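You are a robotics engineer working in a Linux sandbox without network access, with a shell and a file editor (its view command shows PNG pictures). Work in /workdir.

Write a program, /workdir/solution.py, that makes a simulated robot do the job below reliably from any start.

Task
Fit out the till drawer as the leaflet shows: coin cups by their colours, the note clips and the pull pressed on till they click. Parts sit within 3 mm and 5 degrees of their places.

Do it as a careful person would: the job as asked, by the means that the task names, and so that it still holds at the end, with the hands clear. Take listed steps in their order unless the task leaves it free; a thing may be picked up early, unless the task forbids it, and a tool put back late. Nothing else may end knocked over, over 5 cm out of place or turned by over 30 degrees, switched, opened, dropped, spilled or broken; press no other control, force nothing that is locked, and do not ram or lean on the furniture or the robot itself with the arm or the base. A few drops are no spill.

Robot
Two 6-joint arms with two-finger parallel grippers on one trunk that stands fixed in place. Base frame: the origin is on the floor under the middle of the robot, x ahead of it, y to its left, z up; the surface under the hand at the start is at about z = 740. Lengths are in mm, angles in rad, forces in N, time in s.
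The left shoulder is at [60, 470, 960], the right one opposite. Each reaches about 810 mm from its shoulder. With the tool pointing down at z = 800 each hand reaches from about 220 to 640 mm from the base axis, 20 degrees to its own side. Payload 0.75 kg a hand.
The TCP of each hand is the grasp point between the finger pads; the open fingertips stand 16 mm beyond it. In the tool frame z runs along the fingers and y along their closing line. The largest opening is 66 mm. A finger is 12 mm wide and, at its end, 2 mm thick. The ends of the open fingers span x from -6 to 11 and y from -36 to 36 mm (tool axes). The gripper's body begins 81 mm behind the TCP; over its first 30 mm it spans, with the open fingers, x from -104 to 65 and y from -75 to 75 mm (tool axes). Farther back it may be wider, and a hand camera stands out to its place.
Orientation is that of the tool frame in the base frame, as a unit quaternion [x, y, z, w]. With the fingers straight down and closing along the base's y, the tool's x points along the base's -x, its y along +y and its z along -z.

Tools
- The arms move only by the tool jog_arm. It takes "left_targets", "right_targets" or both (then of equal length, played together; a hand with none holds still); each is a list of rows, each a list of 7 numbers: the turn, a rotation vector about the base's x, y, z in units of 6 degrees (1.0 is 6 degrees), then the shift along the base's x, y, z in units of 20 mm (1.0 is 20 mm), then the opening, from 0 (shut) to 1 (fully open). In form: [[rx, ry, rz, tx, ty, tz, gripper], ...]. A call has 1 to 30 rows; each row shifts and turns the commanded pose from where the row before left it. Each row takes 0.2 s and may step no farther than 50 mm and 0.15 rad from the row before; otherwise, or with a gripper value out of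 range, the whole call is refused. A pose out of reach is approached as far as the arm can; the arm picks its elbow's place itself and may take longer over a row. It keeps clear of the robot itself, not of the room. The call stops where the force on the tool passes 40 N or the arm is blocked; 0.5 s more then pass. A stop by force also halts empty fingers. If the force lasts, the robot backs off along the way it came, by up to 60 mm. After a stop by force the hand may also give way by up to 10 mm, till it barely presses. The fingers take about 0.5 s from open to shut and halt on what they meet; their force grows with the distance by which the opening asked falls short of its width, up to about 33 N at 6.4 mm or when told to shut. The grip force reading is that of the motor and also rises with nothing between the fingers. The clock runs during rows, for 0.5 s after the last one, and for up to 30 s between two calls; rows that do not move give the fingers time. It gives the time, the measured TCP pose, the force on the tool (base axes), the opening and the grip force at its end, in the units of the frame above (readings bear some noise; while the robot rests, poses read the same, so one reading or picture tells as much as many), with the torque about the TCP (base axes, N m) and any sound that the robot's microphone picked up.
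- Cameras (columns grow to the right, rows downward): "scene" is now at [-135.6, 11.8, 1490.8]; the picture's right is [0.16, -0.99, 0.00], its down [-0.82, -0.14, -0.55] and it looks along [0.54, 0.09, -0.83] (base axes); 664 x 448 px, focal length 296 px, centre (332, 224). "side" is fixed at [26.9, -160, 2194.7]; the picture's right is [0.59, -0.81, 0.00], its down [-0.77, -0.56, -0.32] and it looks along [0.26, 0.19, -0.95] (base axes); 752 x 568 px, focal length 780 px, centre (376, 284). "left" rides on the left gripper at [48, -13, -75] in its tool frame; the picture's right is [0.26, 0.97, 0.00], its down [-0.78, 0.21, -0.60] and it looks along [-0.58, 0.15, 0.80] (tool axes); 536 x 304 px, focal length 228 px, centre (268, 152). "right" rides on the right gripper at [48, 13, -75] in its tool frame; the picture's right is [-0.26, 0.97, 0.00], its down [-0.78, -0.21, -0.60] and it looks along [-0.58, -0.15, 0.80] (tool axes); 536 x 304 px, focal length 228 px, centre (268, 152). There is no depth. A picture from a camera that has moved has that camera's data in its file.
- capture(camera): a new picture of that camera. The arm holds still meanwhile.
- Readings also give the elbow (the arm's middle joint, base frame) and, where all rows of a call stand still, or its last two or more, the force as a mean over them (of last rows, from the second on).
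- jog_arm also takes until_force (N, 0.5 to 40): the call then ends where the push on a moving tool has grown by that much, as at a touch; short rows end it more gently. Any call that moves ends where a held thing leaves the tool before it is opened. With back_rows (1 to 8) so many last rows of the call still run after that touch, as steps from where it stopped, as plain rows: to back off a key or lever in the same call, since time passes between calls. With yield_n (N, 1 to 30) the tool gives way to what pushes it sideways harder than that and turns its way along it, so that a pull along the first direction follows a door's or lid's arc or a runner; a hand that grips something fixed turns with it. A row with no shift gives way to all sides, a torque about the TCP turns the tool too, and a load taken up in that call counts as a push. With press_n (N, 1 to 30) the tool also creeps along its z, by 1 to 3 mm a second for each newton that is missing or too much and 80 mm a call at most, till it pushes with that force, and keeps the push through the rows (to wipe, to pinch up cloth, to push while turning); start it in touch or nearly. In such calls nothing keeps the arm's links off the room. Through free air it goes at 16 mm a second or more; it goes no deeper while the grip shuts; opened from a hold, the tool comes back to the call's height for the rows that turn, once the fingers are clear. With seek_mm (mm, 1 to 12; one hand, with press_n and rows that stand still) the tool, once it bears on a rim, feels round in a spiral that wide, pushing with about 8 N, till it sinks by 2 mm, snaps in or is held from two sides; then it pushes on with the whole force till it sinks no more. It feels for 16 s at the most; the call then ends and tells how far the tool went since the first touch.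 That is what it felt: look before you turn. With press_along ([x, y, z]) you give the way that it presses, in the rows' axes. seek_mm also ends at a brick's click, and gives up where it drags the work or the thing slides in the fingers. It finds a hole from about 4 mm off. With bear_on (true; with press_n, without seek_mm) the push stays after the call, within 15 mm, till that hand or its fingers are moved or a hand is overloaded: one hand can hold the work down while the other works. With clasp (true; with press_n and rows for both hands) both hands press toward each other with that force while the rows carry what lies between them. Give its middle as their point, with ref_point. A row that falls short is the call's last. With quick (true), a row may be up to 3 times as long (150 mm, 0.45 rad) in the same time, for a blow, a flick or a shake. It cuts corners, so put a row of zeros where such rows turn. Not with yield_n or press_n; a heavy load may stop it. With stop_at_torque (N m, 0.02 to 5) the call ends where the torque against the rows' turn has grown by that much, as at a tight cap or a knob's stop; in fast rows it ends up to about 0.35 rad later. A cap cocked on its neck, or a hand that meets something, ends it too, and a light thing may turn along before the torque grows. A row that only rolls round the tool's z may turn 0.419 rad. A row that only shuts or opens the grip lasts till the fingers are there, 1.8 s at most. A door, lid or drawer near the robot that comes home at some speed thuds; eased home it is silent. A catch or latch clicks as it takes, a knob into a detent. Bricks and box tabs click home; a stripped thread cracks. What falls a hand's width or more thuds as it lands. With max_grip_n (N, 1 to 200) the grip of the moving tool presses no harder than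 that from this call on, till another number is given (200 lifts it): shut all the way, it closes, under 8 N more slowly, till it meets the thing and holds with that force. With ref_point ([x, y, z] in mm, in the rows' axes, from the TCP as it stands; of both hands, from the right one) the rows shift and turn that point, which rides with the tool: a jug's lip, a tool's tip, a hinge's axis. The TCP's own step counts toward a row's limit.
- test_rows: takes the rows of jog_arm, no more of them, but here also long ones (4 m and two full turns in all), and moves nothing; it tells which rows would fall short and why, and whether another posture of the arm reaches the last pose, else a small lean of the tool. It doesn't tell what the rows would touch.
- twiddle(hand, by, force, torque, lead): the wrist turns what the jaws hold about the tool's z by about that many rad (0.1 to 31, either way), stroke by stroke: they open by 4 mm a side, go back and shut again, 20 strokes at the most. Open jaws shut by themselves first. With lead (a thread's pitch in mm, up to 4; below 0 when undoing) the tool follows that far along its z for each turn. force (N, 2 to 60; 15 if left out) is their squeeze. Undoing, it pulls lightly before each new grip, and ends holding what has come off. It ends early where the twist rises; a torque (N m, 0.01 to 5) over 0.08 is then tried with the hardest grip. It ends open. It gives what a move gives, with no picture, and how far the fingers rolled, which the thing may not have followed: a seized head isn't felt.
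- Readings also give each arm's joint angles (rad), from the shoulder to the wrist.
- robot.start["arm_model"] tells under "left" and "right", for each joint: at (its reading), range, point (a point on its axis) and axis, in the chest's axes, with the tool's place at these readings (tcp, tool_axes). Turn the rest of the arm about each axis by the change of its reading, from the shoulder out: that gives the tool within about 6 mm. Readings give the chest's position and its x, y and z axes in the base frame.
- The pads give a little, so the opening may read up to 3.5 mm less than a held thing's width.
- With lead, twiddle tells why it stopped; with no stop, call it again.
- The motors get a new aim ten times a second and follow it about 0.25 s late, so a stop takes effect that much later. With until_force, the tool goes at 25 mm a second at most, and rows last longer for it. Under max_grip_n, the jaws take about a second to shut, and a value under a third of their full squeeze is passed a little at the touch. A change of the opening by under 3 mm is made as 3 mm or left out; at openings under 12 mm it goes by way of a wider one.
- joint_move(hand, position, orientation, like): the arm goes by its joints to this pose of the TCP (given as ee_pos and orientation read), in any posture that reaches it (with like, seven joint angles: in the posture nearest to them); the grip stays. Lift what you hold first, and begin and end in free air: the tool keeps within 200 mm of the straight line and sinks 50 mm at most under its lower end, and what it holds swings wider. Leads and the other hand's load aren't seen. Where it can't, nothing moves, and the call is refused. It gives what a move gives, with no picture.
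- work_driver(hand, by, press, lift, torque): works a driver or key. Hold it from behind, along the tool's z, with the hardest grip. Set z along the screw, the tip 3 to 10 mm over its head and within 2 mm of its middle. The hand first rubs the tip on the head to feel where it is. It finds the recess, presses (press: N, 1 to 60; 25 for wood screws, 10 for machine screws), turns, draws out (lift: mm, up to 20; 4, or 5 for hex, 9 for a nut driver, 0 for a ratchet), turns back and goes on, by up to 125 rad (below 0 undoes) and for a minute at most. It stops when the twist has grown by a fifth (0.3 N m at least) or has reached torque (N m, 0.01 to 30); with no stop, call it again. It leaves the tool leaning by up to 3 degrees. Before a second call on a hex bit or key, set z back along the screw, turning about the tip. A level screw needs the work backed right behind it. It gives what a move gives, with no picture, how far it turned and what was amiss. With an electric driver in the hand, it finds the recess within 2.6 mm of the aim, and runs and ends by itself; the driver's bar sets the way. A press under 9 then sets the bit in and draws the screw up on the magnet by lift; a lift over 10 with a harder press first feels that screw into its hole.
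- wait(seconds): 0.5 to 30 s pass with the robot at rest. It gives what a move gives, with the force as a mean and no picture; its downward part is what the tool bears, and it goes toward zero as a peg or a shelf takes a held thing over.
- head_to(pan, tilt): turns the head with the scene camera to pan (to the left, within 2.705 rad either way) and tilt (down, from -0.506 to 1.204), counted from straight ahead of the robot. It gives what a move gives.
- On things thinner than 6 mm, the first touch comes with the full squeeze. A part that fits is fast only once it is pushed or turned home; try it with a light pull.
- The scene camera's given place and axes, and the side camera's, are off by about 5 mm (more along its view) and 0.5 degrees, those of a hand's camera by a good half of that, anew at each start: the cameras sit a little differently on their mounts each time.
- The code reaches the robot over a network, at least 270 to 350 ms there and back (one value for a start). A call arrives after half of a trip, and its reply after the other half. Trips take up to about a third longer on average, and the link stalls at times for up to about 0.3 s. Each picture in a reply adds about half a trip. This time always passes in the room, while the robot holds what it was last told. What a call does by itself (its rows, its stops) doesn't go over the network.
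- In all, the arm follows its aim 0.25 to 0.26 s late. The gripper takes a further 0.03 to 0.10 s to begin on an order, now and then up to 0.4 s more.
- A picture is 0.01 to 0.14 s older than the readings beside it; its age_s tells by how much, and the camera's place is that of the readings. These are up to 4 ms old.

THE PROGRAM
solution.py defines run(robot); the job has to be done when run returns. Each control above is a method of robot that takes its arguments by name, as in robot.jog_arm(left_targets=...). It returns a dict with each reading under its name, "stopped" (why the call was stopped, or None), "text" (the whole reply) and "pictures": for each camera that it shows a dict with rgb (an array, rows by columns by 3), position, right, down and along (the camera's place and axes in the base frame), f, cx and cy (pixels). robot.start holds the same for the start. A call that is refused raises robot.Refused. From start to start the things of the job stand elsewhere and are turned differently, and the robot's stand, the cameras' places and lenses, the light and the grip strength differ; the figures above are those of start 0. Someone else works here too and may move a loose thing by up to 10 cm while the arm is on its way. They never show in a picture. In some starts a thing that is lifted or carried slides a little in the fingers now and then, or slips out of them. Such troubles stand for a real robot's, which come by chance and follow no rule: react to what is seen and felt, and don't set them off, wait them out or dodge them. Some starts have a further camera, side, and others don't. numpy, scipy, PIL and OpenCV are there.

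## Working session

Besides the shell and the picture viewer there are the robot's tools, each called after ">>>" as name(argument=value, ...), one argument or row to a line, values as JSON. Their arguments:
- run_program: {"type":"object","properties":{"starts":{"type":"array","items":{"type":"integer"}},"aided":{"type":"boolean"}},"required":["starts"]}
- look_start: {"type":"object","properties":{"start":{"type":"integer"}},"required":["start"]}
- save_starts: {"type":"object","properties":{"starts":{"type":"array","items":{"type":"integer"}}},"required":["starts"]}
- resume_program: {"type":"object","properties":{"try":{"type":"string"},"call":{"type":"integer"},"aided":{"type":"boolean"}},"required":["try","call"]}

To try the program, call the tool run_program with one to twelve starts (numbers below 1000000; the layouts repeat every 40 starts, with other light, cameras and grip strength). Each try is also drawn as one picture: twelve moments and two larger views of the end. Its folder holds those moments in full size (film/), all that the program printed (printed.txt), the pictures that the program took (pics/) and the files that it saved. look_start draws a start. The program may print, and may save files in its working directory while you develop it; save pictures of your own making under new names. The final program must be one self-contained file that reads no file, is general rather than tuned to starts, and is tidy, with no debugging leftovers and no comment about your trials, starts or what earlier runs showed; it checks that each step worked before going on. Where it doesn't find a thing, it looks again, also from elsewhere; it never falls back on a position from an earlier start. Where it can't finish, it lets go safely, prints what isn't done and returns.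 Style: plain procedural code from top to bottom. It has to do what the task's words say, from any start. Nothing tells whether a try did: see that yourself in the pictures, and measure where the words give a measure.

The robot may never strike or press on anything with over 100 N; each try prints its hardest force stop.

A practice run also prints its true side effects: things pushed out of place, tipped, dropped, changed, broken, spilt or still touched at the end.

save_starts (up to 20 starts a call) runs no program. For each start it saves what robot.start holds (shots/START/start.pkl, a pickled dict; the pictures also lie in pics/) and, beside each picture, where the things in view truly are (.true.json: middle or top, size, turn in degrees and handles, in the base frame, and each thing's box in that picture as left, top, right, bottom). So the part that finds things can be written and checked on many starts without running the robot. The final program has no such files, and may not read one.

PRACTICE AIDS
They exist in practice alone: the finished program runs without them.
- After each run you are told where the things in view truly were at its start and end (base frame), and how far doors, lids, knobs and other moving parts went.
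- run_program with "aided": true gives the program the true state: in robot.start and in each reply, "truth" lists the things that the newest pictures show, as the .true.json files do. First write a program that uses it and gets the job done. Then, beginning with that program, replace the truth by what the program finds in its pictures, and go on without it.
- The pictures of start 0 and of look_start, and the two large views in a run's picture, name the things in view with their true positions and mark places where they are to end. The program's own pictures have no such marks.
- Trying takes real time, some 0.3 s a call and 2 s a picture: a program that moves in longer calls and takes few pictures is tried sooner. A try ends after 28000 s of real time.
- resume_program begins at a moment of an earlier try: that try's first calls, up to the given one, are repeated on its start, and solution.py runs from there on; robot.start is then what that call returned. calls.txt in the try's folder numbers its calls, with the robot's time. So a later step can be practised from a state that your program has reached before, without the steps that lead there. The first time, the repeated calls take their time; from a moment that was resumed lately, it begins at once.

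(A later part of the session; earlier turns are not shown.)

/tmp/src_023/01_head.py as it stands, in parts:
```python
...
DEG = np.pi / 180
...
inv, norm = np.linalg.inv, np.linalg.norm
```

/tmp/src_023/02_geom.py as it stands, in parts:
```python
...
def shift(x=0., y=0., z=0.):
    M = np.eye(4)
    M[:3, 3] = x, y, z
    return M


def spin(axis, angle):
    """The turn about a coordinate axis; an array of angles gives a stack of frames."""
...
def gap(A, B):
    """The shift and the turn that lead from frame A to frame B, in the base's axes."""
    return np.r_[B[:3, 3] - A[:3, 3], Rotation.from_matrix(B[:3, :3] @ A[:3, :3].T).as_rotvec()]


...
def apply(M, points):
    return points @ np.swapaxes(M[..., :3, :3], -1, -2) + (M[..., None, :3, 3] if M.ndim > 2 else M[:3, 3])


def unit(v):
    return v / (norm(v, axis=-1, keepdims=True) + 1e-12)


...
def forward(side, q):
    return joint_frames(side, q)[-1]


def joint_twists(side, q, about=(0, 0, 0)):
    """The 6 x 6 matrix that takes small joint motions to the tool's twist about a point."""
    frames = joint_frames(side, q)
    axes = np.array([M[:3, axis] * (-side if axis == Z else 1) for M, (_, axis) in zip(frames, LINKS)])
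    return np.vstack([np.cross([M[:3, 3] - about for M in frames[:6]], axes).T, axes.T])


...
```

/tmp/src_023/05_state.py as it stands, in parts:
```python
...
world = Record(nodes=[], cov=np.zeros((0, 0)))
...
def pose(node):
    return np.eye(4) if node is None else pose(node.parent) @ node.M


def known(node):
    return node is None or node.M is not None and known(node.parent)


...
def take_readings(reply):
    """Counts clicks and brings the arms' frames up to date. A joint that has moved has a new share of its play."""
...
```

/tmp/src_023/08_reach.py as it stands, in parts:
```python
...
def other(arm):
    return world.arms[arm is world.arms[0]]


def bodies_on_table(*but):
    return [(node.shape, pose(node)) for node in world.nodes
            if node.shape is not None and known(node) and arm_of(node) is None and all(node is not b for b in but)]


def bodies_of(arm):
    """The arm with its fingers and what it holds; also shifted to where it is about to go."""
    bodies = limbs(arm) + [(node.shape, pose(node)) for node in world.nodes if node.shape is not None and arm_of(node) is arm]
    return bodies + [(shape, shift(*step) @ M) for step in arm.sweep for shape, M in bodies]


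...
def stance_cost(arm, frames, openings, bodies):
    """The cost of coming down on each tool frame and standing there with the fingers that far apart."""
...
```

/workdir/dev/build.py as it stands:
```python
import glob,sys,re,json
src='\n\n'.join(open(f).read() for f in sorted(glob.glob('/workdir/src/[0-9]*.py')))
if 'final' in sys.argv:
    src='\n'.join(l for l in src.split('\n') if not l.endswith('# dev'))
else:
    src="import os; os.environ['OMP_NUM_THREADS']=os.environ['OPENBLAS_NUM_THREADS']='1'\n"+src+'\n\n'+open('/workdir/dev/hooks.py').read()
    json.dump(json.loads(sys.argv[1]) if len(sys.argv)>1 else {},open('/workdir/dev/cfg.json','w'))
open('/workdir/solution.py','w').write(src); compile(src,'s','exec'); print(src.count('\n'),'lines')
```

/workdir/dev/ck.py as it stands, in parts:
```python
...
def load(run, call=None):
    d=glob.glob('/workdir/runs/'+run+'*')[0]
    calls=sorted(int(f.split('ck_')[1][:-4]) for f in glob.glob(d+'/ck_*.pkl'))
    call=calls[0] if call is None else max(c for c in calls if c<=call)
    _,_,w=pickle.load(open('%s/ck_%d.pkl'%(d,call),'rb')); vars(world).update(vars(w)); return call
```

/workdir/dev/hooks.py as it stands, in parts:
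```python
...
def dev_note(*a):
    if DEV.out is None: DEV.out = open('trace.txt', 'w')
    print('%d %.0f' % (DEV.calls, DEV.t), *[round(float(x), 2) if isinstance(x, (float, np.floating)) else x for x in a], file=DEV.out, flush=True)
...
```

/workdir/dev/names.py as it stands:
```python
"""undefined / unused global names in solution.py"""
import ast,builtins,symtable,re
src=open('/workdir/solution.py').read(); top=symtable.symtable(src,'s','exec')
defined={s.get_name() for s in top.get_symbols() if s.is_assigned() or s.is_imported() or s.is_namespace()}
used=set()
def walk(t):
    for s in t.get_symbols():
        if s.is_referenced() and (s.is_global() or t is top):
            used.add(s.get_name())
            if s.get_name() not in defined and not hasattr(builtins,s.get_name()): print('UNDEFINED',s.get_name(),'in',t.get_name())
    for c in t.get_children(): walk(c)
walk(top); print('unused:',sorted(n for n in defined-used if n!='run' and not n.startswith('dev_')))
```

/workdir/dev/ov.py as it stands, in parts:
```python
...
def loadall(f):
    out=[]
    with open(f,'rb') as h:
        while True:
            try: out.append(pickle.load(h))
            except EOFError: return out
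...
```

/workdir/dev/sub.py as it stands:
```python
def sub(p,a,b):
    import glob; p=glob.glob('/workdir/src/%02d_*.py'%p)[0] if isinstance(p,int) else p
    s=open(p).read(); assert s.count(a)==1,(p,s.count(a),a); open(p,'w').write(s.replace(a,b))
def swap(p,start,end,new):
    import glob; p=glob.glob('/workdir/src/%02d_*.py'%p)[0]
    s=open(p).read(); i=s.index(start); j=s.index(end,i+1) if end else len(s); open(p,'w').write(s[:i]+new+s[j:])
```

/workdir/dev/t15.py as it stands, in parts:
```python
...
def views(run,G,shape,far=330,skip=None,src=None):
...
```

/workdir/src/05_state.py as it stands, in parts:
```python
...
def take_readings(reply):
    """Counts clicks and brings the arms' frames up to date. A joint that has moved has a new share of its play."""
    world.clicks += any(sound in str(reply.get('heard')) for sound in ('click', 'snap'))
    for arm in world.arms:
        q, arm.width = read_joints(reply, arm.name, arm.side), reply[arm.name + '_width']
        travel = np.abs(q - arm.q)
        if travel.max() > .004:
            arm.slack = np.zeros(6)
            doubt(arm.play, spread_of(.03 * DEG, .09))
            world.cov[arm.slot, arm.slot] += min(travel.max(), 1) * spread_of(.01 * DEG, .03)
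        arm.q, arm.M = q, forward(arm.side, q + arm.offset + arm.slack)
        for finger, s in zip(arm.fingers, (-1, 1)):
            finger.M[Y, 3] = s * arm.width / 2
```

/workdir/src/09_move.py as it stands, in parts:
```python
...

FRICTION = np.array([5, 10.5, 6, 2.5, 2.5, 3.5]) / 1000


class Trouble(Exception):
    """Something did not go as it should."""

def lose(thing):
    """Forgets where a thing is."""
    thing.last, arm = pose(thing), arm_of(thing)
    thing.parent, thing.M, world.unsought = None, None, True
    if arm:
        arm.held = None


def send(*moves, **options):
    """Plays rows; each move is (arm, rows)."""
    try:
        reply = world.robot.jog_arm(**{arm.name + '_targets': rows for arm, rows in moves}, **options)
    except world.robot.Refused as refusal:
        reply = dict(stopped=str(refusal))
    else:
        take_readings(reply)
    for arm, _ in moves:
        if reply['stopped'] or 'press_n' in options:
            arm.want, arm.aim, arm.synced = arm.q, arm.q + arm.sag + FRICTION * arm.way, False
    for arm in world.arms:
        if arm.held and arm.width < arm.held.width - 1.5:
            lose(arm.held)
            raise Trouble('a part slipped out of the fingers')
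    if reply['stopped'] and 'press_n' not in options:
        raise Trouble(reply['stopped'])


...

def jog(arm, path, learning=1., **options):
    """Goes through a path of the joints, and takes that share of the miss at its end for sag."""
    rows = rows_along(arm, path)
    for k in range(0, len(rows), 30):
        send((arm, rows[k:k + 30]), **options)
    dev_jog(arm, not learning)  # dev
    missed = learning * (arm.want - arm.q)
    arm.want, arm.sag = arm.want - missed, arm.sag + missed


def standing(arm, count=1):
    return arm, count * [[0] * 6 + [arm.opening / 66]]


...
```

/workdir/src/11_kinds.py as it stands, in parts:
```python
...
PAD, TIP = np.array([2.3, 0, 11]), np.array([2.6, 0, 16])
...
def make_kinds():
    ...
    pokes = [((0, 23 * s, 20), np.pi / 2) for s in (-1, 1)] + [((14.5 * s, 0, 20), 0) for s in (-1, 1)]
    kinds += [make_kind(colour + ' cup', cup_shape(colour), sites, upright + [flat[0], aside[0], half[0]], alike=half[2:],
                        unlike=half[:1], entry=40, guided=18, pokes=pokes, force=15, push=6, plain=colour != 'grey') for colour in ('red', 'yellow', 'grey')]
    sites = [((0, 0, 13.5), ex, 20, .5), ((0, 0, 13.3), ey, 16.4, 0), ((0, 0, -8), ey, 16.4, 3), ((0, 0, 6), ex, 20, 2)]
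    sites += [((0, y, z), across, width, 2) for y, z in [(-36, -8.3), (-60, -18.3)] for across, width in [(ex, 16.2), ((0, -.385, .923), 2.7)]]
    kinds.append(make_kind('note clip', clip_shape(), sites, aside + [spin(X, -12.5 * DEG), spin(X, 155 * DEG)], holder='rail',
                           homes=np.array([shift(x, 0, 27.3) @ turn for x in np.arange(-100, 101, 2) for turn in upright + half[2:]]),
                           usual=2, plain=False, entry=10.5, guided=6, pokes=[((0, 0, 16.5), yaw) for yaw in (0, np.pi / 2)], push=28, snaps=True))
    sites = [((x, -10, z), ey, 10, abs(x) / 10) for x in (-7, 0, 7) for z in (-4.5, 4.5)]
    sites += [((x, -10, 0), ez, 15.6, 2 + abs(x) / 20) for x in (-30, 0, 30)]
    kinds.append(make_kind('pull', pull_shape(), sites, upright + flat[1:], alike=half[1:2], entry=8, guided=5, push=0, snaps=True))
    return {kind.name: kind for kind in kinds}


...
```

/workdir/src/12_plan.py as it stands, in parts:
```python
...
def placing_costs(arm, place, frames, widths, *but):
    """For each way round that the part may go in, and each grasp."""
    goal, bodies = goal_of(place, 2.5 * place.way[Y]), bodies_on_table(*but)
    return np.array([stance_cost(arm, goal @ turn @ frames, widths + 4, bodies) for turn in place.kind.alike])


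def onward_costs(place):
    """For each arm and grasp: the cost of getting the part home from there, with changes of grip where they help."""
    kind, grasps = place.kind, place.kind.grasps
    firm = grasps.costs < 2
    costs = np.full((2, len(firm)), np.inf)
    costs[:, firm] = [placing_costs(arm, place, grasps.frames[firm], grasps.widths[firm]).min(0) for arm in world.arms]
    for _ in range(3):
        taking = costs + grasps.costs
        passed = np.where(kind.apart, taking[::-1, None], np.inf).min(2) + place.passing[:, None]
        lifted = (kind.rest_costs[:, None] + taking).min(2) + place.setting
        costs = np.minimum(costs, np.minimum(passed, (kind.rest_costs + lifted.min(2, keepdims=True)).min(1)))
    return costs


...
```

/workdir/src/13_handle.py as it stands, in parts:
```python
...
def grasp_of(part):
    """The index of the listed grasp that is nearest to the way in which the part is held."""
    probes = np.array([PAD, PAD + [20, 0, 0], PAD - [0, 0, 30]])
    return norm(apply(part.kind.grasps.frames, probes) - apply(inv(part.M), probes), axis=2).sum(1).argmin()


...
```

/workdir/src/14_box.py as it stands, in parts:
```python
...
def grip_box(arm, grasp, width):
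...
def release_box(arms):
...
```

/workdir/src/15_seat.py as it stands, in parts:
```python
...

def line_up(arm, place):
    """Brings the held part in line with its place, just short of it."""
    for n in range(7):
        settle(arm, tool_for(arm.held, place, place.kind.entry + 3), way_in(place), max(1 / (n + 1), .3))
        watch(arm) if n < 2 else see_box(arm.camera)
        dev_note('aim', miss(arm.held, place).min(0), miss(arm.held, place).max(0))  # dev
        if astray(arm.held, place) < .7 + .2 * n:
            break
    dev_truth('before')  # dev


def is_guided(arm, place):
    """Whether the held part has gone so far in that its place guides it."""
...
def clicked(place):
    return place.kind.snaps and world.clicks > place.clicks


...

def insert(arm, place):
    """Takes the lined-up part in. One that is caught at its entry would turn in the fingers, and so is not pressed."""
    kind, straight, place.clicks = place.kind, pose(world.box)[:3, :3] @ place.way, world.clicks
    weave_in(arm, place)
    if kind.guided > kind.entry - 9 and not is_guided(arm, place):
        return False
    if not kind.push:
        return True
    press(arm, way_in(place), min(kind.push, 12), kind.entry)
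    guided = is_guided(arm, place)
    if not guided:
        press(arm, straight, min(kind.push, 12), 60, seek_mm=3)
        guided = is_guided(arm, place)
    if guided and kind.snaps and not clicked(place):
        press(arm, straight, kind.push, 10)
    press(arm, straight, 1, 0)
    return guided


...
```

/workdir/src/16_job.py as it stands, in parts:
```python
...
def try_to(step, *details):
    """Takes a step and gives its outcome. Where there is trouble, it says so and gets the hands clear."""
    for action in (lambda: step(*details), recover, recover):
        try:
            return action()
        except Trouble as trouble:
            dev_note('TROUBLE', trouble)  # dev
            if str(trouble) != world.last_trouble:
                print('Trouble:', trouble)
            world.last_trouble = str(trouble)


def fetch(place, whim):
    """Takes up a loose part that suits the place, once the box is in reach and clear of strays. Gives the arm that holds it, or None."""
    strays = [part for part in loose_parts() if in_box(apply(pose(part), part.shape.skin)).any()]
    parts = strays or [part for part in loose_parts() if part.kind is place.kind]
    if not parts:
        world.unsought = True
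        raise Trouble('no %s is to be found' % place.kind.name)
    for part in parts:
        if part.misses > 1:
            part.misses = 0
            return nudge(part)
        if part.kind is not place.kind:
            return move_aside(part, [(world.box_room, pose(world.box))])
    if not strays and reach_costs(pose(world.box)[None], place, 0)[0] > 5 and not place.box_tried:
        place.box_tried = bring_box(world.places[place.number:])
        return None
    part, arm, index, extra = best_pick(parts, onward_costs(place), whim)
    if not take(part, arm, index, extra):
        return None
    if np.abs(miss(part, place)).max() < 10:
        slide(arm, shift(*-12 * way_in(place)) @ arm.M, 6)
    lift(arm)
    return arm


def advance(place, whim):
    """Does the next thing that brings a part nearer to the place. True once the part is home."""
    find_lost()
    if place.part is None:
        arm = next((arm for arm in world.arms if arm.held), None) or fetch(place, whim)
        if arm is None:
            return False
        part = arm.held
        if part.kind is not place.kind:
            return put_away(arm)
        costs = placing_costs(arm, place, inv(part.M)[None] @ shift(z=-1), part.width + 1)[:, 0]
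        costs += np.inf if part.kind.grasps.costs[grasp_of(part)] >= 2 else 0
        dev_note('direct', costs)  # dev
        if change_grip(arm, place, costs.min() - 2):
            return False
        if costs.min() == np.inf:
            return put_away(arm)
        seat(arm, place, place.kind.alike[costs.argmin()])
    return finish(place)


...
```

>>> resume_program(
  try="024_start96",
  call=340,
  aided=true,
)

```text
start 96: the program ran to its end; ended at 731 s after 26 calls; force stops 0; side effects: till box is still touched; till pull is still touched; picture: runs/033_start96/film.png
truly, at the start (base frame, mm): till drawer box middle [483.0, -106.0, 767.0], turned -6.0 degrees; long divider middle [393.0, -364.0, 757.0], turned -6.0 degrees; long divider middle [387.0, -402.0, 757.0], turned -6.0 degrees; short divider middle [385.0, -440.0, 757.0], turned -6.0 degrees; short divider middle [381.0, -478.0, 757.0], turned -6.0 degrees; short divider middle [376.0, -515.0, 757.0], turned -6.0 degrees; oak front middle [396.0, -265.0, 763.0], turned 178.0 degrees; coin cup middle [450.0, 267.0, 760.0], turned -99.0 degrees; coin cup middle [462.0, 351.0, 760.0], turned 80.0 degrees; coin cup middle [437.0, 64.0, 760.0], turned -95.0 degrees; coin cup middle [307.0, 173.0, 760.0], turned -115.0 degrees; coin cup middle [368.0, 392.0, 760.0], turned 162.0 degrees; coin cup middle [342.0, 245.0, 760.0], turned -103.0 degrees; coin cup middle [309.0, 108.0, 760.0], turned 79.0 degrees; coin cup middle [519.0, 53.0, 760.0], turned 80.0 degrees; brass pull middle [288.0, -61.0, 748.0], turned -81.0 degrees
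truly, at the end (base frame, mm): till drawer box middle [449.0, 0.0, 767.0], turned -19.0 degrees; long divider middle [441.0, -24.0, 761.0], turned -19.0 degrees; long divider middle [423.0, -77.0, 761.0], turned 161.0 degrees; short divider middle [386.0, -440.0, 757.0], turned -6.0 degrees; short divider middle [381.0, -478.0, 757.0], turned -6.0 degrees; short divider middle [376.0, -515.0, 757.0], turned -6.0 degrees; oak front middle [415.0, -100.0, 771.0], turned -19.0 degrees; coin cup middle [450.0, 267.0, 760.0], turned -99.0 degrees; coin cup middle [462.0, 351.0, 760.0], turned 80.0 degrees; coin cup middle [435.0, 176.0, 760.0], turned 4.0 degrees; coin cup middle [307.0, 173.0, 760.0], turned -115.0 degrees; coin cup middle [368.0, 392.0, 760.0], turned 162.0 degrees; coin cup middle [342.0, 245.0, 760.0], turned -103.0 degrees; coin cup middle [284.0, 303.0, 760.0], turned 151.0 degrees; coin cup middle [532.0, 293.0, 760.0], turned 155.0 degrees; brass pull middle [396.0, -157.0, 760.0], turned 160.0 degrees
start clicks 0 pull (array([  0., -14.,   0.]), 161.0, 91) front [0. 0. 0.] -19.0
0.10622890003755019 [ 0.  0. -1.]
gripped clicks 0 pull (array([  0., -14.,   0.]), 161.0, 91) front [0. 0. 0.] -19.0
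    [-2. -5.  2.] [0. 0. 0.] [0. 0. 0.] | [-0. -1.  4.] [0. 0. 0.] [0. 0. 0.] |
None 708.5
    [ -4. -24.   8.] [0. 2. 0.] [-0.9  0.4 -0.3] | [-4. 15.  8.] [ 0.  1. -0.] [0.3 0.3 0.2] |
12 clicks 1 pull (array([ -0., -13.,   0.]), 161.0, 90) front [-0.  1. -0.] -18.0
      lag [30, 43]
None 712.4
    [ -3. -26.   8.] [0. 2. 0.] [-1.   0.4 -0.3] | [-5. 21.  7.] [ 1.  1. -1.] [0.3 0.4 0.2] |
6 clicks 1 pull (array([ -0., -13.,   0.]), 161.0, 90) front [-0.  1. -0.] -18.0
      lag [40, 65]
None 716.5
    [ -4. -32.   9.] [0. 2. 0.] [-1.1  0.5 -0.3] | [-9. 26.  9.] [ 1.  1. -1.] [0.3 0.4 0.3] |
4 clicks 1 pull (array([ -1., -13.,   0.]), 161.0, 90) front [ 1.  1. -0.] -18.0
      lag [46, 80]
stopped in row 4 (left hand): the arm was blocked; the commanded pose is now the measured one 720.4
    [-0.  0.  3.] [0. 3. 0.] [-1.   0.5 -0.3] | [-8.  4. -2.] [-0.  1.  0.] [0.4 0.5 0.3] |
4 clicks 1 pull (array([ -0., -13.,   0.]), 162.0, 90) front [ 1.  1. -0.] -18.0
      lag [53, 94]
None 724.5
    [ -5. -23.   9.] [ 6. 11.  0.] [-3.   0.8 -0.5] | [-11.  19.   2.] [ 7.  9. -0.] [2.  0.9 1.6] |
4 clicks 1 pull (array([ -0., -13.,   0.]), 161.0, 90) front [ 6.  9. -0.] -19.0
      lag [60, 110]
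None 728.5
    [ 0. -0. -0.] [ 23. -13. -12.] [-6.4  0.8 -2.1] | [-14.  -3.   1.] [26. 32. -2.] [3.5 0.3 2.9] |
-30 clicks 1 pull (array([ -0., -60., -11.]), 160.0, 83) front [23. 32. -0.] -19.0
      lag [12, 8]
```

```bash
cd /workdir/dev; cat sub.py; cat > /tmp/p3.py <<'E'
from sub import *
sub(9,"FRICTION = np.array([5, 10.5, 6, 2.5, 2.5, 3.5]) / 1000\n","""# For each joint: by how many rad friction holds it back, and how many N mm a rad of lag gives.
FRICTION, STIFFNESS = np.array([5, 10.5, 6, 2.5, 2.5, 3.5]) / 1000, np.array([90, 200, 200, 55, 108, 30]) * 1000
""")
swap(9,"def send(","def jog(",'''def start_anew(arm):
    """Counts from where the arm stands, as the aim of its motors is no longer known."""
    arm.want, arm.aim, arm.synced = arm.q, arm.q + arm.sag + FRICTION * arm.way, False


def send(*moves, **options):
    """Plays rows; each move is (arm, rows)."""
    try:
        reply = world.robot.jog_arm(**{arm.name + '_targets': rows for arm, rows in moves}, **options)
    except world.robot.Refused as refusal:
        reply = dict(stopped=str(refusal))
    else:
        take_readings(reply)
    for arm, _ in moves:
        if reply['stopped'] or 'press_n' in options:
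            start_anew(arm)
    for arm in world.arms:
        if arm.held and arm.width < arm.held.width - 1.5:
            lose(arm.held)
            raise Trouble('a part slipped out of the fingers')
    if reply['stopped'] and 'press_n' not in options:
        raise Trouble(reply['stopped'])


def rows_to(arm, aims):
    """The rows that give the joints these aims, one after the other."""
    frames, rows = forward(arm.side, np.transpose([arm.aim, *aims])), []
    for twist in map(gap, frames, frames[1:]):
        count = int(max(norm(twist[:3]) / 49, norm(twist[3:]) / .148)) + 1
        rows += count * [[*twist[3:] / count / (6 * DEG), *twist[:3] / count / 20, arm.opening / 66]]
    arm.aim, arm.parked = aims[-1], False
    return rows


def rows_along(arm, path):
    """The rows that lead the joints through a path. Their aims run ahead by what friction and weight take from them."""
    aims = []
    for q in path - arm.offset - arm.slack:
        arm.way, arm.want = np.clip(arm.way + (q - arm.want) / .0005, -1, 1), q
        aims.append(q + arm.sag + FRICTION * arm.way)
    return rows_to(arm, aims)


def bearing(arm, load):
    """The move that lets a tool, where it is held up, bear harder by a force and a torque."""
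    step = load @ joint_twists(arm.side, arm.q, forward(arm.side, arm.q)[:3, 3]) / STIFFNESS
    return arm, rows_to(arm, np.linspace(arm.aim, arm.aim + step, 6)[1:])


''')
sub(5,"        travel = np.abs(q - arm.q)\n","        arm.load = np.r_[reply[arm.name + '_wrist_force'], np.multiply(reply[arm.name + '_wrist_torque'], 1000)]\n        travel = np.abs(q - arm.q)\n")
sub(15,'''def insert(arm, place):''','''def press_together(arm, place):
    """The other hand grips the back wall, and the hands push toward each other, harder and harder, till the held part clicks."""
    helper, grasps = other(arm), world.box.kind.grasps
    walls = apply(grasps.frames, PAD[None])[:, 0]
    costs = stance_cost(helper, pose(world.box) @ grasps.frames, grasps.widths + 14, bodies_on_table() + bodies_of(arm))
    costs += np.where(np.abs(walls[:, X]) < 100, np.abs(walls[:, X]) / 12, np.inf)
    try:
        if costs.min() == np.inf:
            raise Trouble('the box cannot be held')
        grip_box(helper, grasps.frames[costs.argmin()], grasps.widths[costs.argmin()])
        line = unit((helper.M - arm.M)[:2, 3])
        for step in (10, 4, 4, 4, 4):
            if not clicked(place) and max(norm(gap(forward(a.side, a.q), forward(a.side, a.aim))[:3]) for a in world.arms) < 55:
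                send(bearing(arm, step * np.r_[line, -.15, 0, 0, 0]), bearing(helper, step * np.r_[-.9 * line, -.2, 0, 0, 0]))
                dev_note('MARK', 'F%.0f/%.0f' % (-arm.load[:2] @ line, helper.load[:2] @ line))  # dev
        for force in (15, 20, 25, 30):
            if not clicked(place):
                send(standing(arm, 4), standing(helper, 4), press_n=force, clasp=True)
                dev_note('MARK', 'C%.0f/%.0f' % (-arm.load[:2] @ line, helper.load[:2] @ line))  # dev
    except Trouble as trouble:
        complain(trouble)
    for _ in range(2):
        send(*[bearing(a, a.load) for a in world.arms])
        dev_note('MARK', 'E%.0f/%.0f' % (norm(arm.load[:3]), norm(helper.load[:3])))  # dev
    for a in world.arms:
        start_anew(a)
    release_box([helper] if helper.opening == 0 else [])
    if arm.held is None:
        raise Trouble('the %s is lost' % place.kind.name)
    return is_guided(arm, place) and clicked(place)


def insert(arm, place):''')
sub(15,'''    if not kind.push:
        return True
''','''    if not kind.push:
        return not kind.snaps or clicked(place) or press_together(arm, place)
''')
sub(9,'''def lose(thing):''','''def complain(trouble):
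    dev_note('TROUBLE', trouble)  # dev
    if str(trouble) != world.last_trouble:
        print('Trouble:', trouble)
    world.last_trouble = str(trouble)


def lose(thing):''')
swap(16,"            dev_note('TROUBLE', trouble)","def fetch","            complain(trouble)\n\n\n")
sub(11,"for z in (-4.5, 4.5)]","for z in (-5.3, 5.3)]")
E
cp /tmp/p3.py p3.py; python3 p3.py; rm p3.py; awk '$1>=49 && $1<=78' ../runs/024_start84/trace.txt | grep -v "fit .* \(cup\|divider\|clip\|rack\|rail\|leaflet\|box\)" | cut -c1-170 | head -50; cat ../src/10_look.py
```

```text
def sub(p,a,b):
    import glob; p=glob.glob('/workdir/src/%02d_*.py'%p)[0] if isinstance(p,int) else p
    s=open(p).read(); assert s.count(a)==1,(p,s.count(a),a); open(p,'w').write(s.replace(a,b))
def swap(p,start,end,new):
    import glob; p=glob.glob('/workdir/src/%02d_*.py'%p)[0]
    s=open(p).read(); i=s.index(start); j=s.index(end,i+1) if end else len(s); open(p,'w').write(s[:i]+new+s[j:])
49 111 STEP -2 note clip cpu 13 real 84
49 111 box cost 163.61 51.77 [481.07 -17.71] 13.9 ['note clip', 'pull']
49 111 pick cost 1.46 ['note clip', 'left'] [np.int64(64), 13]
56 124 closed left note clip 16.4 15.4
63 137 pick cost 0.02 ['pull', 'left'] [np.int64(66), 13]
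65 142     fit l pull  n150 s0.71 w0.68 u0 d0.6 
67 145     fit l pull  n145 s0.01 w0.00 u0 d0.0 BAD
67 145     fit l pull again n145 s0.01 w0.00 u0 d0.1 BAD
67 145     fit l pull again n148 s0.03 w0.01 u3 d9.7 BAD
68 147 pick cost 0.02 ['pull', 'left'] [np.int64(66), 13]
70 149     fit l pull  n159 s0.00 w0.00 u0 d0.0 BAD
70 149     fit l pull again n157 s0.00 w0.00 u0 d0.0 BAD
70 149     fit l pull again n146 s0.11 w0.04 u12 d20.9 BAD
72 152     fit l pull  n181 s0.00 w0.00 u0 d0.7 BAD
72 152     fit l pull again n181 s0.03 w0.01 u1 d2.0 BAD
72 152     fit l pull again n175 s0.01 w0.00 u0 d2.1 BAD
72 152 TROUBLE the pull is not where it was
75 160   finds scene {}
77 166   way round short divider [0.5 0.  0. ] [ 2.6 29.5 17.4]
77 166   way round short divider [0.7 0.3 0.3] [ 5.1 24.8  7. ]
77 166     fit l front  n45 s0.84 w0.80 u0 d0.5 
77 166   way round front [0.] [-1.4]
77 166   finds left {}
77 166   finds left {'pull': [0.74, 0.7, 0.4, 0.26]}
77 166     fit l pull  n170 s0.69 w0.65 u0 d0.4 
77 166   detect pull 0.74 [374. -23. 753.] True
77 166 box cost 162.74 46.49 [488.73 -14.22] 16.69 ['pull']
77 166 pick cost 10.03 ['pull', 'right'] [np.int64(37), 13]
77 166 pick cost 10.13 ['pull', 'left'] [np.int64(54), 13]
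77 166 pick cost inf [] []
77 166 TROUBLE no way to take a pull and get it to its place
77 166 box cost 163.8 46.88 [451.93 -36.13] -1.58 ['pull']
77 166 pick cost 10.03 ['pull', 'right'] [np.int64(37), 13]
77 166 pick cost 10.13 ['pull', 'left'] [np.int64(54), 13]
77 166 pick cost inf [] []
77 166 TROUBLE no way to take a pull and get it to its place
77 166 STEP 0 long divider cpu 19 real 125
77 166 pick cost 0.83 ['long divider', 'right'] [np.int64(56), 13]
# ---------------------------------------------------------------- looking for things and at things

def snap(camera):
    reply = world.robot.capture(camera=camera.name)
    shot, arm = reply['pictures'][camera.name], camera.parent
    camera.pic = picture(shot)
    dev_snap(camera, reply)  # dev
    if arm:
        arm.q = sharpen(arm.side, arm.q, arm.lens, shot['position'])
        imagine(arm)
    return shot


def quality(fit):
    return 0 if fit is None or fit.count <= 16 or fit.surprise > 40 else (fit.score + fit.weakest) / 2


def seated_spread(place, depth):
    """The spread of a part that is guided in its place but may stand that far out; and the frame that it is counted in."""
    along, radius = np.abs(place.way), place.kind.shape.radius
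    tilts = np.minimum(np.where(along, 40, 57 * depth) / radius, 4)
    return spread_of(np.where(along, depth, .5), tilts), pose(world.box) @ shift(*place.M[:3, 3])


def leeway(thing):
    """How a thing may have shifted unseen: a spread, and the frame that it is counted in."""
    arm = arm_of(thing)
    if arm:
        return spread_of((7, .2, 7), (.3, 8, .3)), arm.M @ shift(*PAD)
    if thing.parent is world.box:
        return next(seated_spread(place, 6) for place in world.places if place.part is thing)
    return free_play(thing.kind, pose(thing)), None


def best_fit(camera, thing):
    """Fits the thing where it is expected. Where that goes badly it looks wider, and then whether the thing has shifted."""
    fit = match(camera, thing)
    if fit is None or fit.count <= thing.kind.least:
        return None
    dev_fit(camera, thing, fit)  # dev

    def bettered(spread):
        again = max((match(camera, thing, spread=spread) for _ in range(2)), key=quality)
        dev_fit(camera, thing, again, 'again')  # dev
        return again if quality(again) > max(quality(fit) + .06, thing.kind.fair) and again.count > .6 * fit.count else None

    if quality(fit) < .58:
        fit = bettered(3 * relation(thing, camera)[1]) or fit
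    if quality(fit) < .56 or fit.surprise > 20:
        kept = world.cov.copy()
        loosen(thing, *leeway(thing))
        shifted = bettered(None)
        if shifted:
            return shifted
        world.cov = kept
    return fit


def own_edges(edges, rival):
    """Which of the edge points lie on no edge of the rival."""
    apart = edges.pixels[:, None] - rival.pixels
    return ~((np.abs((apart * rival.normal).sum(2)) < 2) & (norm(apart, axis=2) < 20) & (np.abs(edges.normal @ rival.normal.T) > .85)).any(1)


def turn_round(camera, thing, M):
    """Weighs frame M against those that look much the same, by the edges in which they differ. True if one of them wins."""
    exact, leads = spread_of(.05, .02), []
    for turn in thing.kind.unlike:
        fits = [match(camera, thing, M @ T, exact) for T in (np.eye(4), turn)]
        if None in fits:
            return False
        leads.append(np.subtract(*[(a.trust - .35)[own_edges(a.edges, b.edges)].sum() for a, b in (fits, fits[::-1])]))
    thing.leads = thing.leads + np.array(leads)
    dev_note('  way round', thing.name, np.round(leads, 1), np.round(thing.leads, 1))  # dev
    if thing.leads.min() > -2.5:
        return False
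    turn = thing.kind.unlike[thing.leads.argmin()]
    change = np.eye(len(world.cov))
    change[thing.slot, thing.slot] = adjoint(inv(turn))
    thing.M, thing.leads, world.cov = thing.M @ turn, 0 * thing.leads, change @ world.cov @ change.T
    return True


def certainty(thing):
    """By how much the thing's way round leads over the others."""
    return thing.leads.min(initial=np.inf)


def follow(camera, thing):
    """Learns the thing's place from the last picture. True if it is seen, False if it is gone, None if that can't be told."""
    fit = best_fit(camera, thing)
    for _ in range(2):
        if fit and fit.score > .35 and camera.parent and certainty(thing) < 15 and turn_round(camera, thing, pose(thing) @ frame_of(fit.twist)):
            fit = best_fit(camera, thing)
        else:
            break
    if quality(fit) > thing.kind.fair:
        learn(thing, camera, fit)
        return True
    return False if fit and fit.count > 2 * thing.kind.least else None


def look(camera, *things):
    """Takes a picture and follows the box and the things in it. Tells whether the last of them is seen."""
    snap(camera)
    seen = None
    for thing in [world.box] * (known(world.box) and all(thing is not world.box for thing in things)) + list(things):
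        seen = thing.seen = follow(camera, thing)
    dev_done(camera)  # dev
    return seen


def detect(camera, things):
    """Looks in the last picture for those of the things whose place isn't known. The surest finds are taken first."""
    missing = {thing.name: thing for thing in things if thing.M is None}
    finds = [(*judge(camera, thing, M), thing.kind) for thing in missing.values() for M in suggest(camera, thing.kind)]
    dev_note('  finds', camera.name, {n: sorted([round(float(f[0]), 2) for f in finds if f[2].name == n])[:-5:-1] for n in missing})  # dev
    for score, M, kind in sorted(finds, key=lambda find: -find[0]):
        thing = next((thing for thing in things if thing.kind is kind and thing.M is None), None)
        if thing is None or score < kind.sure - .06 * (camera.parent is None):
            continue
        taken = [(t.shape, pose(t)) for t in world.fixtures + world.parts if known(t) and t.name != kind.holder]
        if np.mean(room_around(apply(M, kind.shape.inner), taken, 5, -np.inf) < 4) > (.2 if kind.grasps else .5):
            continue
        put(thing, None, M, free_play(kind, M) + spread_of((6, 6, 0), (0, 0, 1)))
        thing.leads, thing.doubts = np.zeros(len(kind.unlike)), 0
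        thing.seen = follow(camera, thing)
        dev_note('  detect', thing.name, round(score, 2), M[:3, 3].round(), thing.seen)  # dev
        if not thing.seen and kind.grasps:
            lose(thing)
    dev_done(camera)  # dev


def corner_doubt(thing, spread, weights=np.eye(3)):
    """How unsure the thing's worst corner is in its worst direction."""
    slopes = [weights @ adjoint(shift(*-corner))[:3] for corner in (thing.shape.low, thing.shape.high)]
    return max(np.linalg.eigvalsh(J @ spread @ J.T)[-1] for J in slopes) ** .5


def view_gain(camera, things):
    """How much a picture would tell about the things."""
    view, gain = inv(pose(camera)), 0
    for thing in things:
        M = view @ pose(thing)
        others = neighbours(camera, thing, M)
        edges = visible_edges(camera.pic, thing.shape, M, others, view[:3, Z])
        info = edges.slope.T @ edges.slope / (4 + len(edges.index) / 30) * (len(edges.index) > 1.5 * thing.kind.least)
        before = relation(thing, camera)[1] + spread_of(.3, .2)
        after = inv(inv(before) + info)
        gain += np.linalg.slogdet(before @ inv(after))[1] / 2 + 6 * np.log(corner_doubt(thing, before) / corner_doubt(thing, after))
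        if certainty(thing) < 4:
            rival = visible_edges(camera.pic, thing.shape, M @ thing.kind.unlike[thing.leads.argmin()], others, view[:3, Z])
            gain += min(own_edges(edges, rival).sum() + own_edges(rival, edges).sum(), 40) / 4
    return gain


def views_of(arm, target, distance):
    """Tool frames from which the hand's camera looks down at a point, and their costs; the cheapest first."""
    count = 2500
    turns = rng.uniform(-np.pi, np.pi, (2, count))
    frames = spin(Z, turns[0]) @ spin(Y, np.pi - rng.uniform(0, 1.1, count)) @ spin(Z, turns[1])
    spots = apply(arm.camera.M, rng.uniform([-.4, -.3, 1], [.4, .15, 1], (count, 3)) * rng.uniform(.8, 1.3, (count, 1)) * distance)
    rays = unit(apply(frames, (spots - arm.camera.M[:3, 3])[:, None])[:, 0])
    frames[:, :3, 3] = target - apply(frames, spots[:, None])[:, 0]
    away = np.abs(backward(arm.side, frames) - arm.q).max(1)
    costs = np.where(rays[:, Z] < -.45, .4 * strain(arm, frames) + .7 * away + rays[:, Z], np.inf)
    best = cheapest(costs + rng.uniform(0, 8, count), 80)
    return frames[best], costs[best]


def go_and_see(target, things=(), arms=None, distance=170, margin=22):
    """Brings the camera of a free hand to where it sees the most of the things. Gives that camera."""
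    choices = []
    for arm in arms or [arm for arm in world.arms if not arm.held]:
        frames, costs = views_of(arm, target, distance)
        if len(frames) == 0:
            continue
        arm.opening, was = 66., arm.opening
        clear = arm_room(arm, backward(arm.side, frames), margin + 1) > margin
        arm.opening = was
        for M, cost in list(zip(frames[clear], costs[clear]))[:20]:
            imagine(arm, M)
            choices.append((cost + arm.parked - view_gain(arm.camera, things), arm, M))
        imagine(arm)
    if not choices:
        if distance > 330:
            raise Trouble('no place to look from')
        return go_and_see(target, things, arms, 1.3 * distance, margin)
    _, arm, M = min(choices, key=lambda choice: choice[0])
    if not other(arm).held:
        park(other(arm))
    arm.opening = 66.
    travel(arm, M)
    return arm.camera


def inspect(thing, *also):
    """Looks at a thing from a good place."""
    camera = go_and_see(apply(pose(thing), thing.shape.middle), [thing, *also], distance=130 + .4 * thing.shape.radius)
    return look(camera, *also, thing)


def loose_parts():
    return [part for part in world.parts if part.M is not None and part.parent is None]


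def review(camera):
    """Takes a picture and checks all the loose parts that it shows. What is missed more often than seen is gone."""
    things = loose_parts()
    look(camera, *filter(known, world.fixtures[1:]), *things)
    for thing in things:
        thing.doubts = max(thing.doubts + {True: -1, False: 1, None: 0}[thing.seen], -1)
        if thing.doubts > 0:
            dev_note('  gone', thing.name)  # dev
            lose(thing)


def find_lost():
    """Looks for what has gone missing since the last search."""
    if not known(world.box):
        search([world.box])
    if not known(world.box):
        raise Trouble('the box was not found')
    if world.unsought:
        search(world.parts)


def search(things):
    """Finds the things whose place isn't known: with the head's camera, then with the hands' all over the table."""
    for arm in world.arms:
        park(arm)
    look(world.scene)
    detect(world.scene, [thing for thing in things if thing.kind.plain and not may_be_perched(thing.kind)])
    missing = {thing.name: thing.kind for thing in things if thing.M is None}
    hints = [suggest(world.scene, kind) for kind in missing.values()]
    spots = [thing.last[:3, 3] * [1, 1, 0] + [0, 0, TABLE] for thing in things if thing.M is None and thing.last is not None]
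    spots += [frames[k][:3, 3] for k in range(6) for frames in hints if k < len(frames)]
    spots += [np.array([x, y, TABLE]) for y in range(540, -541, -180) for x in (280, 460, 640)]
    visited = []
    for spot in spots:
        if all(thing.M is not None for thing in things):
            break
        if over_table(spot) > -world.overhang and all(norm(spot - seen) > 70 for seen in visited):
            visited.append(spot)
            try:
                camera = go_and_see(spot, distance=230, margin=55)
            except Trouble:
                continue
            review(camera)
            detect(camera, world.fixtures)
            detect(camera, things + world.parts)
    world.unsought = False
```

```bash
cd /workdir/dev; python3 - <<'E'
from ov import *
for v in loadall('/workdir/runs/024_start84/views.pkl'):
    if 63<v['call']<80 or 213<v['call']<232:
        b=dict(v['bodies']).get('pull'); print(v['call'],[(t['centre'],t['yaw'],t['tilt']) for t in v['truth'] if 'pull' in t['name']], None if b is None else (b[:3,3],b[2,:3]))
E
python3 ov.py 024_start84 2 0.6 65 77; cat ../src/07_find.py
```

```text
65 [([383.0, 45.0, 748.0], -91.0, 90)] (array([384.  ,  46.38, 747.73]), array([-0., -0.,  1.]))
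67 [([371.0, -28.0, 748.0], -87.0, 90)] (array([384.  ,  46.39, 747.74]), array([-0., -0.,  1.]))
70 [([371.0, -28.0, 748.0], -87.0, 90)] (array([383.98,  46.42, 747.76]), array([-0., -0.,  1.]))
72 [([371.0, -28.0, 748.0], -87.0, 90)] (array([383.98,  46.42, 747.76]), array([-0., -0.,  1.]))
75 [([371.0, -28.0, 748.0], -87.0, 90)] None
75 [([371.0, -28.0, 748.0], -87.0, 90)] None
77 [([371.0, -28.0, 748.0], -87.0, 90)] None
77 [([371.0, -28.0, 748.0], -87.0, 90)] None
77 [([371.0, -28.0, 748.0], -87.0, 90)] (array([373.74, -22.54, 752.65]), array([ 0.04,  0.05, -1.  ]))
217 [([371.0, -28.0, 748.0], -87.0, 90)] (array([374.06, -25.  , 748.65]), array([ 0.  ,  0.03, -1.  ]))
219 [([371.0, -28.0, 748.0], -87.0, 90)] (array([374.13, -24.7 , 748.37]), array([-0.  ,  0.03, -1.  ]))
227 [([370.0, -32.0, 748.0], -87.0, 90)] None
227 [([370.0, -32.0, 748.0], -87.0, 90)] None
229 [([370.0, -32.0, 748.0], -87.0, 90)] None
229 [([370.0, -32.0, 748.0], -87.0, 90)] None
229 [([370.0, -32.0, 748.0], -87.0, 90)] None
# ---------------------------------------------------------------- finding things whose place is not known

# Brightness, red over green and green over blue, as logarithms counted from the table's.
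TONES = dict(table=[(-.9, .6), (-.1, .07), (-.1, .08)], birch=[(-.6, 1.1), (.13, .34), (.19, .52)],
             oak=[(-.9, .7), (.3, .52), (.4, .9)], walnut=[(-2, .25), (.21, .65), (.18, .7)],
             red=[(-2.6, .4), (.6, 2.2), (-.1, .8)], yellow=[(-1.8, .7), (.2, .75), (.65, 3)],
             brass=[(-1.8, 1.1), (.12, .7), (.4, 3)], grey=[(-1.7, .5), (.045, .2), (.01, .17)],
             black=[(-3, -.15), (.02, .32), (-.03, .32)], green=[(-1.2, .6), (-.16, .1), (.2, .7)],
             white=[(.15, 1.2), (.03, .22), (.02, .24)])
WOOD_TOPS = dict(birch=(.65, .18, .23), walnut=(.02, .3, .27), oak=(.4, .33, .44))
RELIEF_MIDDLE = np.array([950, 950])


def on_level(pic, C, pixels, height):
    """Where the rays through the pixels of a camera at frame C come down to a height."""
    rays = rays_through(pic, pixels) @ C[:3, :3].T
    return C[:3, 3] + rays * ((height - C[Z, 3]) / np.minimum(rays[:, Z], -1e-6))[:, None]


def pixel_grid(pic, step):
    return np.mgrid[:pic.size[1]:step, :pic.size[0]:step][::-1].reshape(2, -1).T


def covered(pic, bodies):
    mask = np.zeros(pic.rgb.shape[:2], 'u1')
    if bodies:
        for outline in stage(pic, bodies, np.zeros(3)).pixels:
            cv2.fillConvexPoly(mask, cv2.convexHull(np.clip(outline, -9000, 9000).round().astype('i4')), 1)
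    return mask > 0


def colour_map(camera, colour):
    """How well each pixel suits a colour, from 0 to 1. The table's top serves to balance the white."""
    pic = camera.pic
    if not pic.maps:
        tone, pixels = np.log(cv2.GaussianBlur(pic.rgb, None, .6) + 6) @ MIX.T, pixel_grid(pic, 4)
        spots = on_level(pic, pose(camera), pixels, TABLE)
        free = ~covered(pic, bodies_in_view(camera))[pixels[:, 1], pixels[:, 0]]
        pixels = pixels[free & (np.abs(spots[:, :2] - [520, 0]) < [190, 520]).all(1)]
        if len(pixels) > 150 or not hasattr(camera, 'table_tone'):
            camera.table_tone = np.median(tone[pixels[:, 1], pixels[:, 0]] if len(pixels) else tone[0], 0)
        pic.maps['tone'] = tone - camera.table_tone
    if colour not in pic.maps:
        low, high = np.array(TONES[colour], 'f4').T
        within = np.minimum(pic.maps['tone'] - low, high - pic.maps['tone']) / np.array([.3, .05, .06], 'f4')
        pic.maps[colour] = np.clip(within.min(2) + .5, 0, 1)
    return pic.maps[colour]


def outline_table(camera):
    """Keeps the lines that bound the table's top."""
    suits = cv2.morphologyEx((colour_map(camera, 'table') > .5).astype('u1'), cv2.MORPH_OPEN, np.ones((3, 3)))
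    _, labels, stats, _ = cv2.connectedComponentsWithStats(cv2.dilate(suits, np.ones((15, 15))))
    pixels = np.argwhere(labels * suits == 1 + stats[1:, cv2.CC_STAT_AREA].argmax())[:, ::-1]
    spots = on_level(camera.pic, pose(camera), pixels, TABLE)[:, :2]
    world.table = ConvexHull(spots[spots[:, X] > PLATFORM + 45]).equations


def over_table(points):
    """How far inside the table's outline each point is."""
    return -(points[..., :2] @ world.table[:, :2].T + world.table[:, 2]).max(-1)


def resting(shape, turn=np.eye(4), height=0):
    """The frame, over the table's top, of a shape that is turned so and rests at that height."""
    return shift(z=height - apply(turn, shape.corners)[..., Z].min()) @ turn @ shift(*-shape.middle * [1, 1, 0])


def standing_at(spots):
    """Frames from rows of (x, y, yaw), on the box's floor where that is under them, else on the table."""
    M = spin(Z, spots[:, 2])
    M[:, :2, 3], M[:, Z, 3] = spots[:, :2], TABLE
    if known(world.box):
        M[:, Z, 3] += FLOOR * in_box(M[:, :3, 3])
    return M


def in_box(points):
    return within(apply(inv(pose(world.box)), points)[..., :2], world.box.shape.low[:2], world.box.shape.high[:2])


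def relief():
    """The heights of what is known to lie on the table, in cells of a millimetre."""
    heights = np.full(2 * RELIEF_MIDDLE[::-1], TABLE, 'f4')
    pieces = [corners for shape, M in bodies_on_table() for corners in apply(M, shape.corners)]
    for corners in sorted(pieces, key=lambda corners: corners[:, Z].max()):
        if corners[:, Z].max() < TABLE + 90:
            cv2.fillConvexPoly(heights, cv2.convexHull((corners[:, :2] + RELIEF_MIDDLE).round().astype('i4')), corners[:, Z].max())
    return cv2.erode(heights, np.ones((3, 3)))


def let_down(shape, rests, spots, ground):
    """Frames from rows of (x, y, yaw, two tilts). The shape lies on the ground, tilted only where that brings it lower."""
    level = spin(Z, spots[:, 2])
    level[:, :2, 3], level[:, Z, 3] = spots[:, :2], TABLE
    if ground is None:
        return level @ rests
    frames = np.vstack([level @ rests, level @ spin(X, spots[:, 3]) @ spin(Y, spots[:, 4]) @ rests])
    points = apply(frames, shape.points[::len(shape.points) // 120])
    frames[:, Z, 3] += (sample(ground, points[..., :2] + RELIEF_MIDDLE) - points[..., Z]).max(1)
    level, tilted = np.split(frames, 2)
    return np.where(apply(tilted - level, shape.middle[None])[..., Z:] < -.5, tilted, level)


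def scatter(camera, shape, rests, pixels, rate, ground):
    """Frames at which the shape rests in one of the given ways, drawn over the pixels and bred for a good rating."""
    count, levels = (3000, [0]) if ground is None else (9000, [0, 0, 10, 30, 50])
    ways, yaws = rng.integers(len(rests), size=count), rng.uniform(-np.pi, np.pi, count)
    anchors = apply(spin(Z, yaws) @ rests[ways], rng.choice(shape.points, (count, 1)))[:, 0]
    under = on_level(camera.pic, pose(camera), rng.choice(pixels, count), TABLE + rng.choice(levels, count) + anchors[:, Z])
    spots = np.c_[(under - anchors)[:, :2], yaws, rng.normal(size=(count, 2)) * .3]
    scores = rate(let_down(shape, rests[ways], spots, ground))
    for keep, size in [(100, .25), (70, .15), (50, .08), (40, .04), (40, .02)]:
        best = np.argsort(-scores)[:keep * count // 3000]
        tries = spots[best, None] + rng.normal(size=(len(best), 16, 5)) * size * np.array([shape.radius, shape.radius, 1.3, 1.3, 1])
        tries[:, 0], ways = spots[best], ways[best]
        rated = rate(let_down(shape, rests[np.repeat(ways, 16)], tries.reshape(-1, 5), ground)).reshape(-1, 16)
        spots, scores = tries[np.arange(len(best)), rated.argmax(1)], rated.max(1)
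    return let_down(shape, rests[ways], spots, ground)


def clues(camera, colour):
    """Two layers over the picture: how well the colour suits and how strong an edge is, where no known thing accounts for them.
    Also the pixels that are worth trying."""
    pic, suits = camera.pic, colour_map(camera, colour)
    hidden, lines = np.zeros(suits.shape, bool), np.zeros(suits.shape, 'u1')
    for shape, M in bodies_in_view(camera):
        mask = covered(pic, [(shape, M)])
        if shape is world.box.shape and world.begun:
            for pixel in project(pic, apply(M, shape.points)).clip(-9000, 9000).astype(int).tolist():
                cv2.circle(lines, pixel, 3, 1, -1)
        elif all(shape is not fixture.shape for fixture in world.fixtures):
            lines |= mask
        if mask.any() and all(shape is not fixture.shape for fixture in world.fixtures) and (suits[mask].mean() > .3 or not world.begun):
            hidden |= mask
    slopes = np.hypot(*(norm(cv2.Sobel(pic.tone, -1, a, 1 - a), axis=2) for a in (0, 1)))
    layers = np.dstack([np.where(hidden, .3, suits), np.where(lines, .2, np.minimum(slopes / 1.2, 1))]).astype('f4')
    layers[[0, -1]] = layers[:, [0, -1]] = .2
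    pixels = np.argwhere((suits > .6) & (~hidden | (layers[..., 1] > .4)))[:, ::-1]
    return layers, pixels[over_table(on_level(pic, pose(camera), pixels, TABLE + 15)) > -world.overhang]


def suggest(camera, kind):
    """Frames at which a thing of this kind, resting or in its holder, covers a patch of its colour; the best first."""
    pic, C, shape = camera.pic, pose(camera), kind.shape
    layers, pixels = clues(camera, shape.colour)
    if len(pixels) < 12:
        return []
    pick = rng.permutation(len(shape.points))[:70]
    points = shape.points[pick]
    probes = np.vstack([shape.inner[pick], points + (2 + 2.5 * (C[Z, 3] - TABLE) / pic.f) * shape.outward[pick], points])

    def rate(frames):
        inner, outer, edge = np.split(sample(layers, project(pic, apply(inv(C) @ frames, probes))), 3, 1)
        return inner[..., 0].mean(1) - .7 * outer[..., 0].mean(1) + .6 * edge[..., 1].mean(1)

    def distinct(frames):
        found = []
        for M in frames[np.argsort(-rate(frames))]:
            if len(found) < 10 and over_table(apply(M, shape.middle)) > 10 - world.overhang:
                if all(norm(apply(M, points) - apply(better, points), axis=1).mean() > .2 * shape.radius for better in found):
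                    found.append(M)
        return found

    rests, ground = np.array(kind.rests[:None if world.begun else kind.usual]), relief() if may_be_perched(kind) else None
    found = distinct(scatter(camera, shape, rests, pixels, rate, ground)) if len(rests) else []
    for holder in world.fixtures:
        if holder.name == kind.holder and known(holder):
            found += distinct(pose(holder) @ kind.homes)
    if world.begun and known(world.box):
        found += [goal_of(place) for place in world.places if place.kind is kind and place.part is None]
    return found


def may_be_perched(kind):
    """Once the work has begun, a part may have fallen onto other things."""
    return world.begun and any(place.kind is kind for place in world.places)


def free_play(kind, M):
    """The spread of a loose thing that seems to lie at frame M."""
    level = any((np.abs(M[Z] - rest[Z] - [0, 0, 0, TABLE]) < [.05, .05, .05, 2.5]).all() for rest in kind.rests)
    return kind.leeway if level or not may_be_perched(kind) else spread_of(5, 5)


def other_wood(camera, shape, M, index):
    """Whether the upper face, next to the given edge points of a wooden shape at frame M, looks like another wood."""
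    rise = shape.outward[index] @ M[Z, :3]
    upper = index[rise > .4]
    if shape.colour not in WOOD_TOPS or len(upper) < 6:
        return False
    points = shape.points[upper] - 2.8 * unit(shape.outward[upper] - np.outer(rise[rise > .4], M[Z, :3]))
    tone = np.median(sample(camera.pic.maps['tone'], project(camera.pic, apply(inv(pose(camera)) @ M, points))), 0)
    return shape.colour != min(WOOD_TOPS, key=lambda wood: norm((tone - WOOD_TOPS[wood]) * [1, 3, 3]))


def judge(camera, thing, M):
    """Fits the thing from frame M on. Gives how sure it is that the thing is there, and the fitted frame."""
    turn = np.kron(np.eye(2), M[:3, :3].T)
    fit = match(camera, thing, M, turn @ free_play(thing.kind, M) @ turn.T)
    if fit is None:
        return 0, M
    M = M @ frame_of(fit.twist)
    inner = project(camera.pic, apply(inv(pose(camera)) @ M, thing.shape.inner)[fit.edges.index])
    suits = sample(colour_map(camera, thing.shape.colour), inner).mean()
    suits -= .5 * (thing is not world.box and other_wood(camera, thing.shape, M, fit.edges.index))
    return (fit.score + .5 * (fit.weakest - fit.score + .05)) * min(1, .3 + suits) * fit.count / (fit.count + 8), M
```

View /workdir/v/m.png

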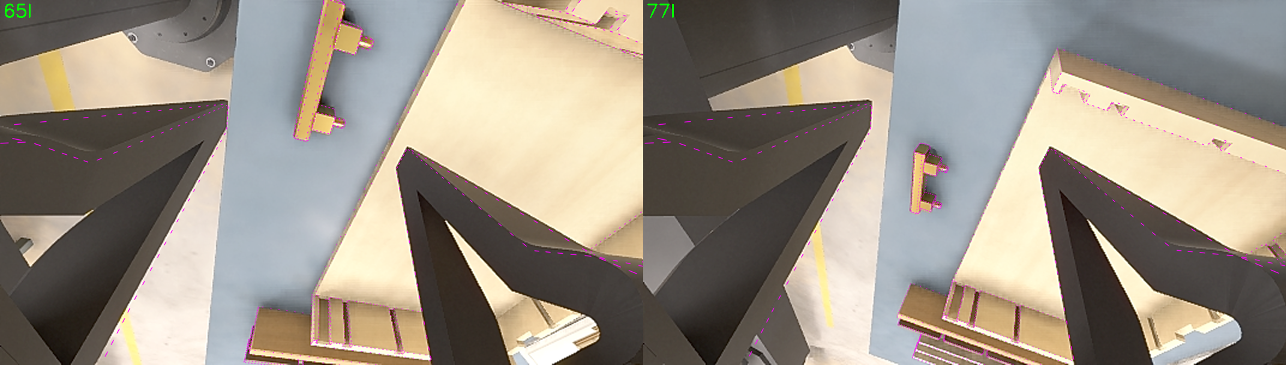

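```bash
cd /workdir/dev; cat > p3.py <<'E'
from sub import *
sub(7,"    frames = np.vstack([level @ rests, level @ spin(X, spots[:, 3]) @ spin(Y, spots[:, 4]) @ rests])\n","    tilts = spots[:, 3:].T.clip(-.75, .75)\n    frames = np.vstack([level @ rests, level @ spin(X, tilts[0]) @ spin(Y, tilts[1]) @ rests])\n")
sub(12,'''def onward_costs(place):''','''def direct_costs(arm, place):
    """The placing costs of the held part, as it lies in the fingers."""
    part = arm.held
    costs = placing_costs(arm, place, inv(part.M)[None] @ shift(z=-1), part.width + 1)[:, 0]
    return costs + (np.inf if part.kind.grasps.costs[grasp_of(part)] >= 2 else 0)


def onward_costs(place):''')
swap(16,"        costs = placing_costs(arm","        dev_note('direct'","        costs = direct_costs(arm, place)\n")
sub(15,'''        line_up(arm, place)
        if insert''','''        line_up(arm, place)
        if direct_costs(arm, place).min() == np.inf and attempt:
            break
        if insert''')
E
python3 p3.py; cd ..; python3 dev/build.py '{"steps":[5,18],"limit":400}'; cd dev; python3 names.py
```

```text
2393 lines
unused: ['glob', 'sys']
```

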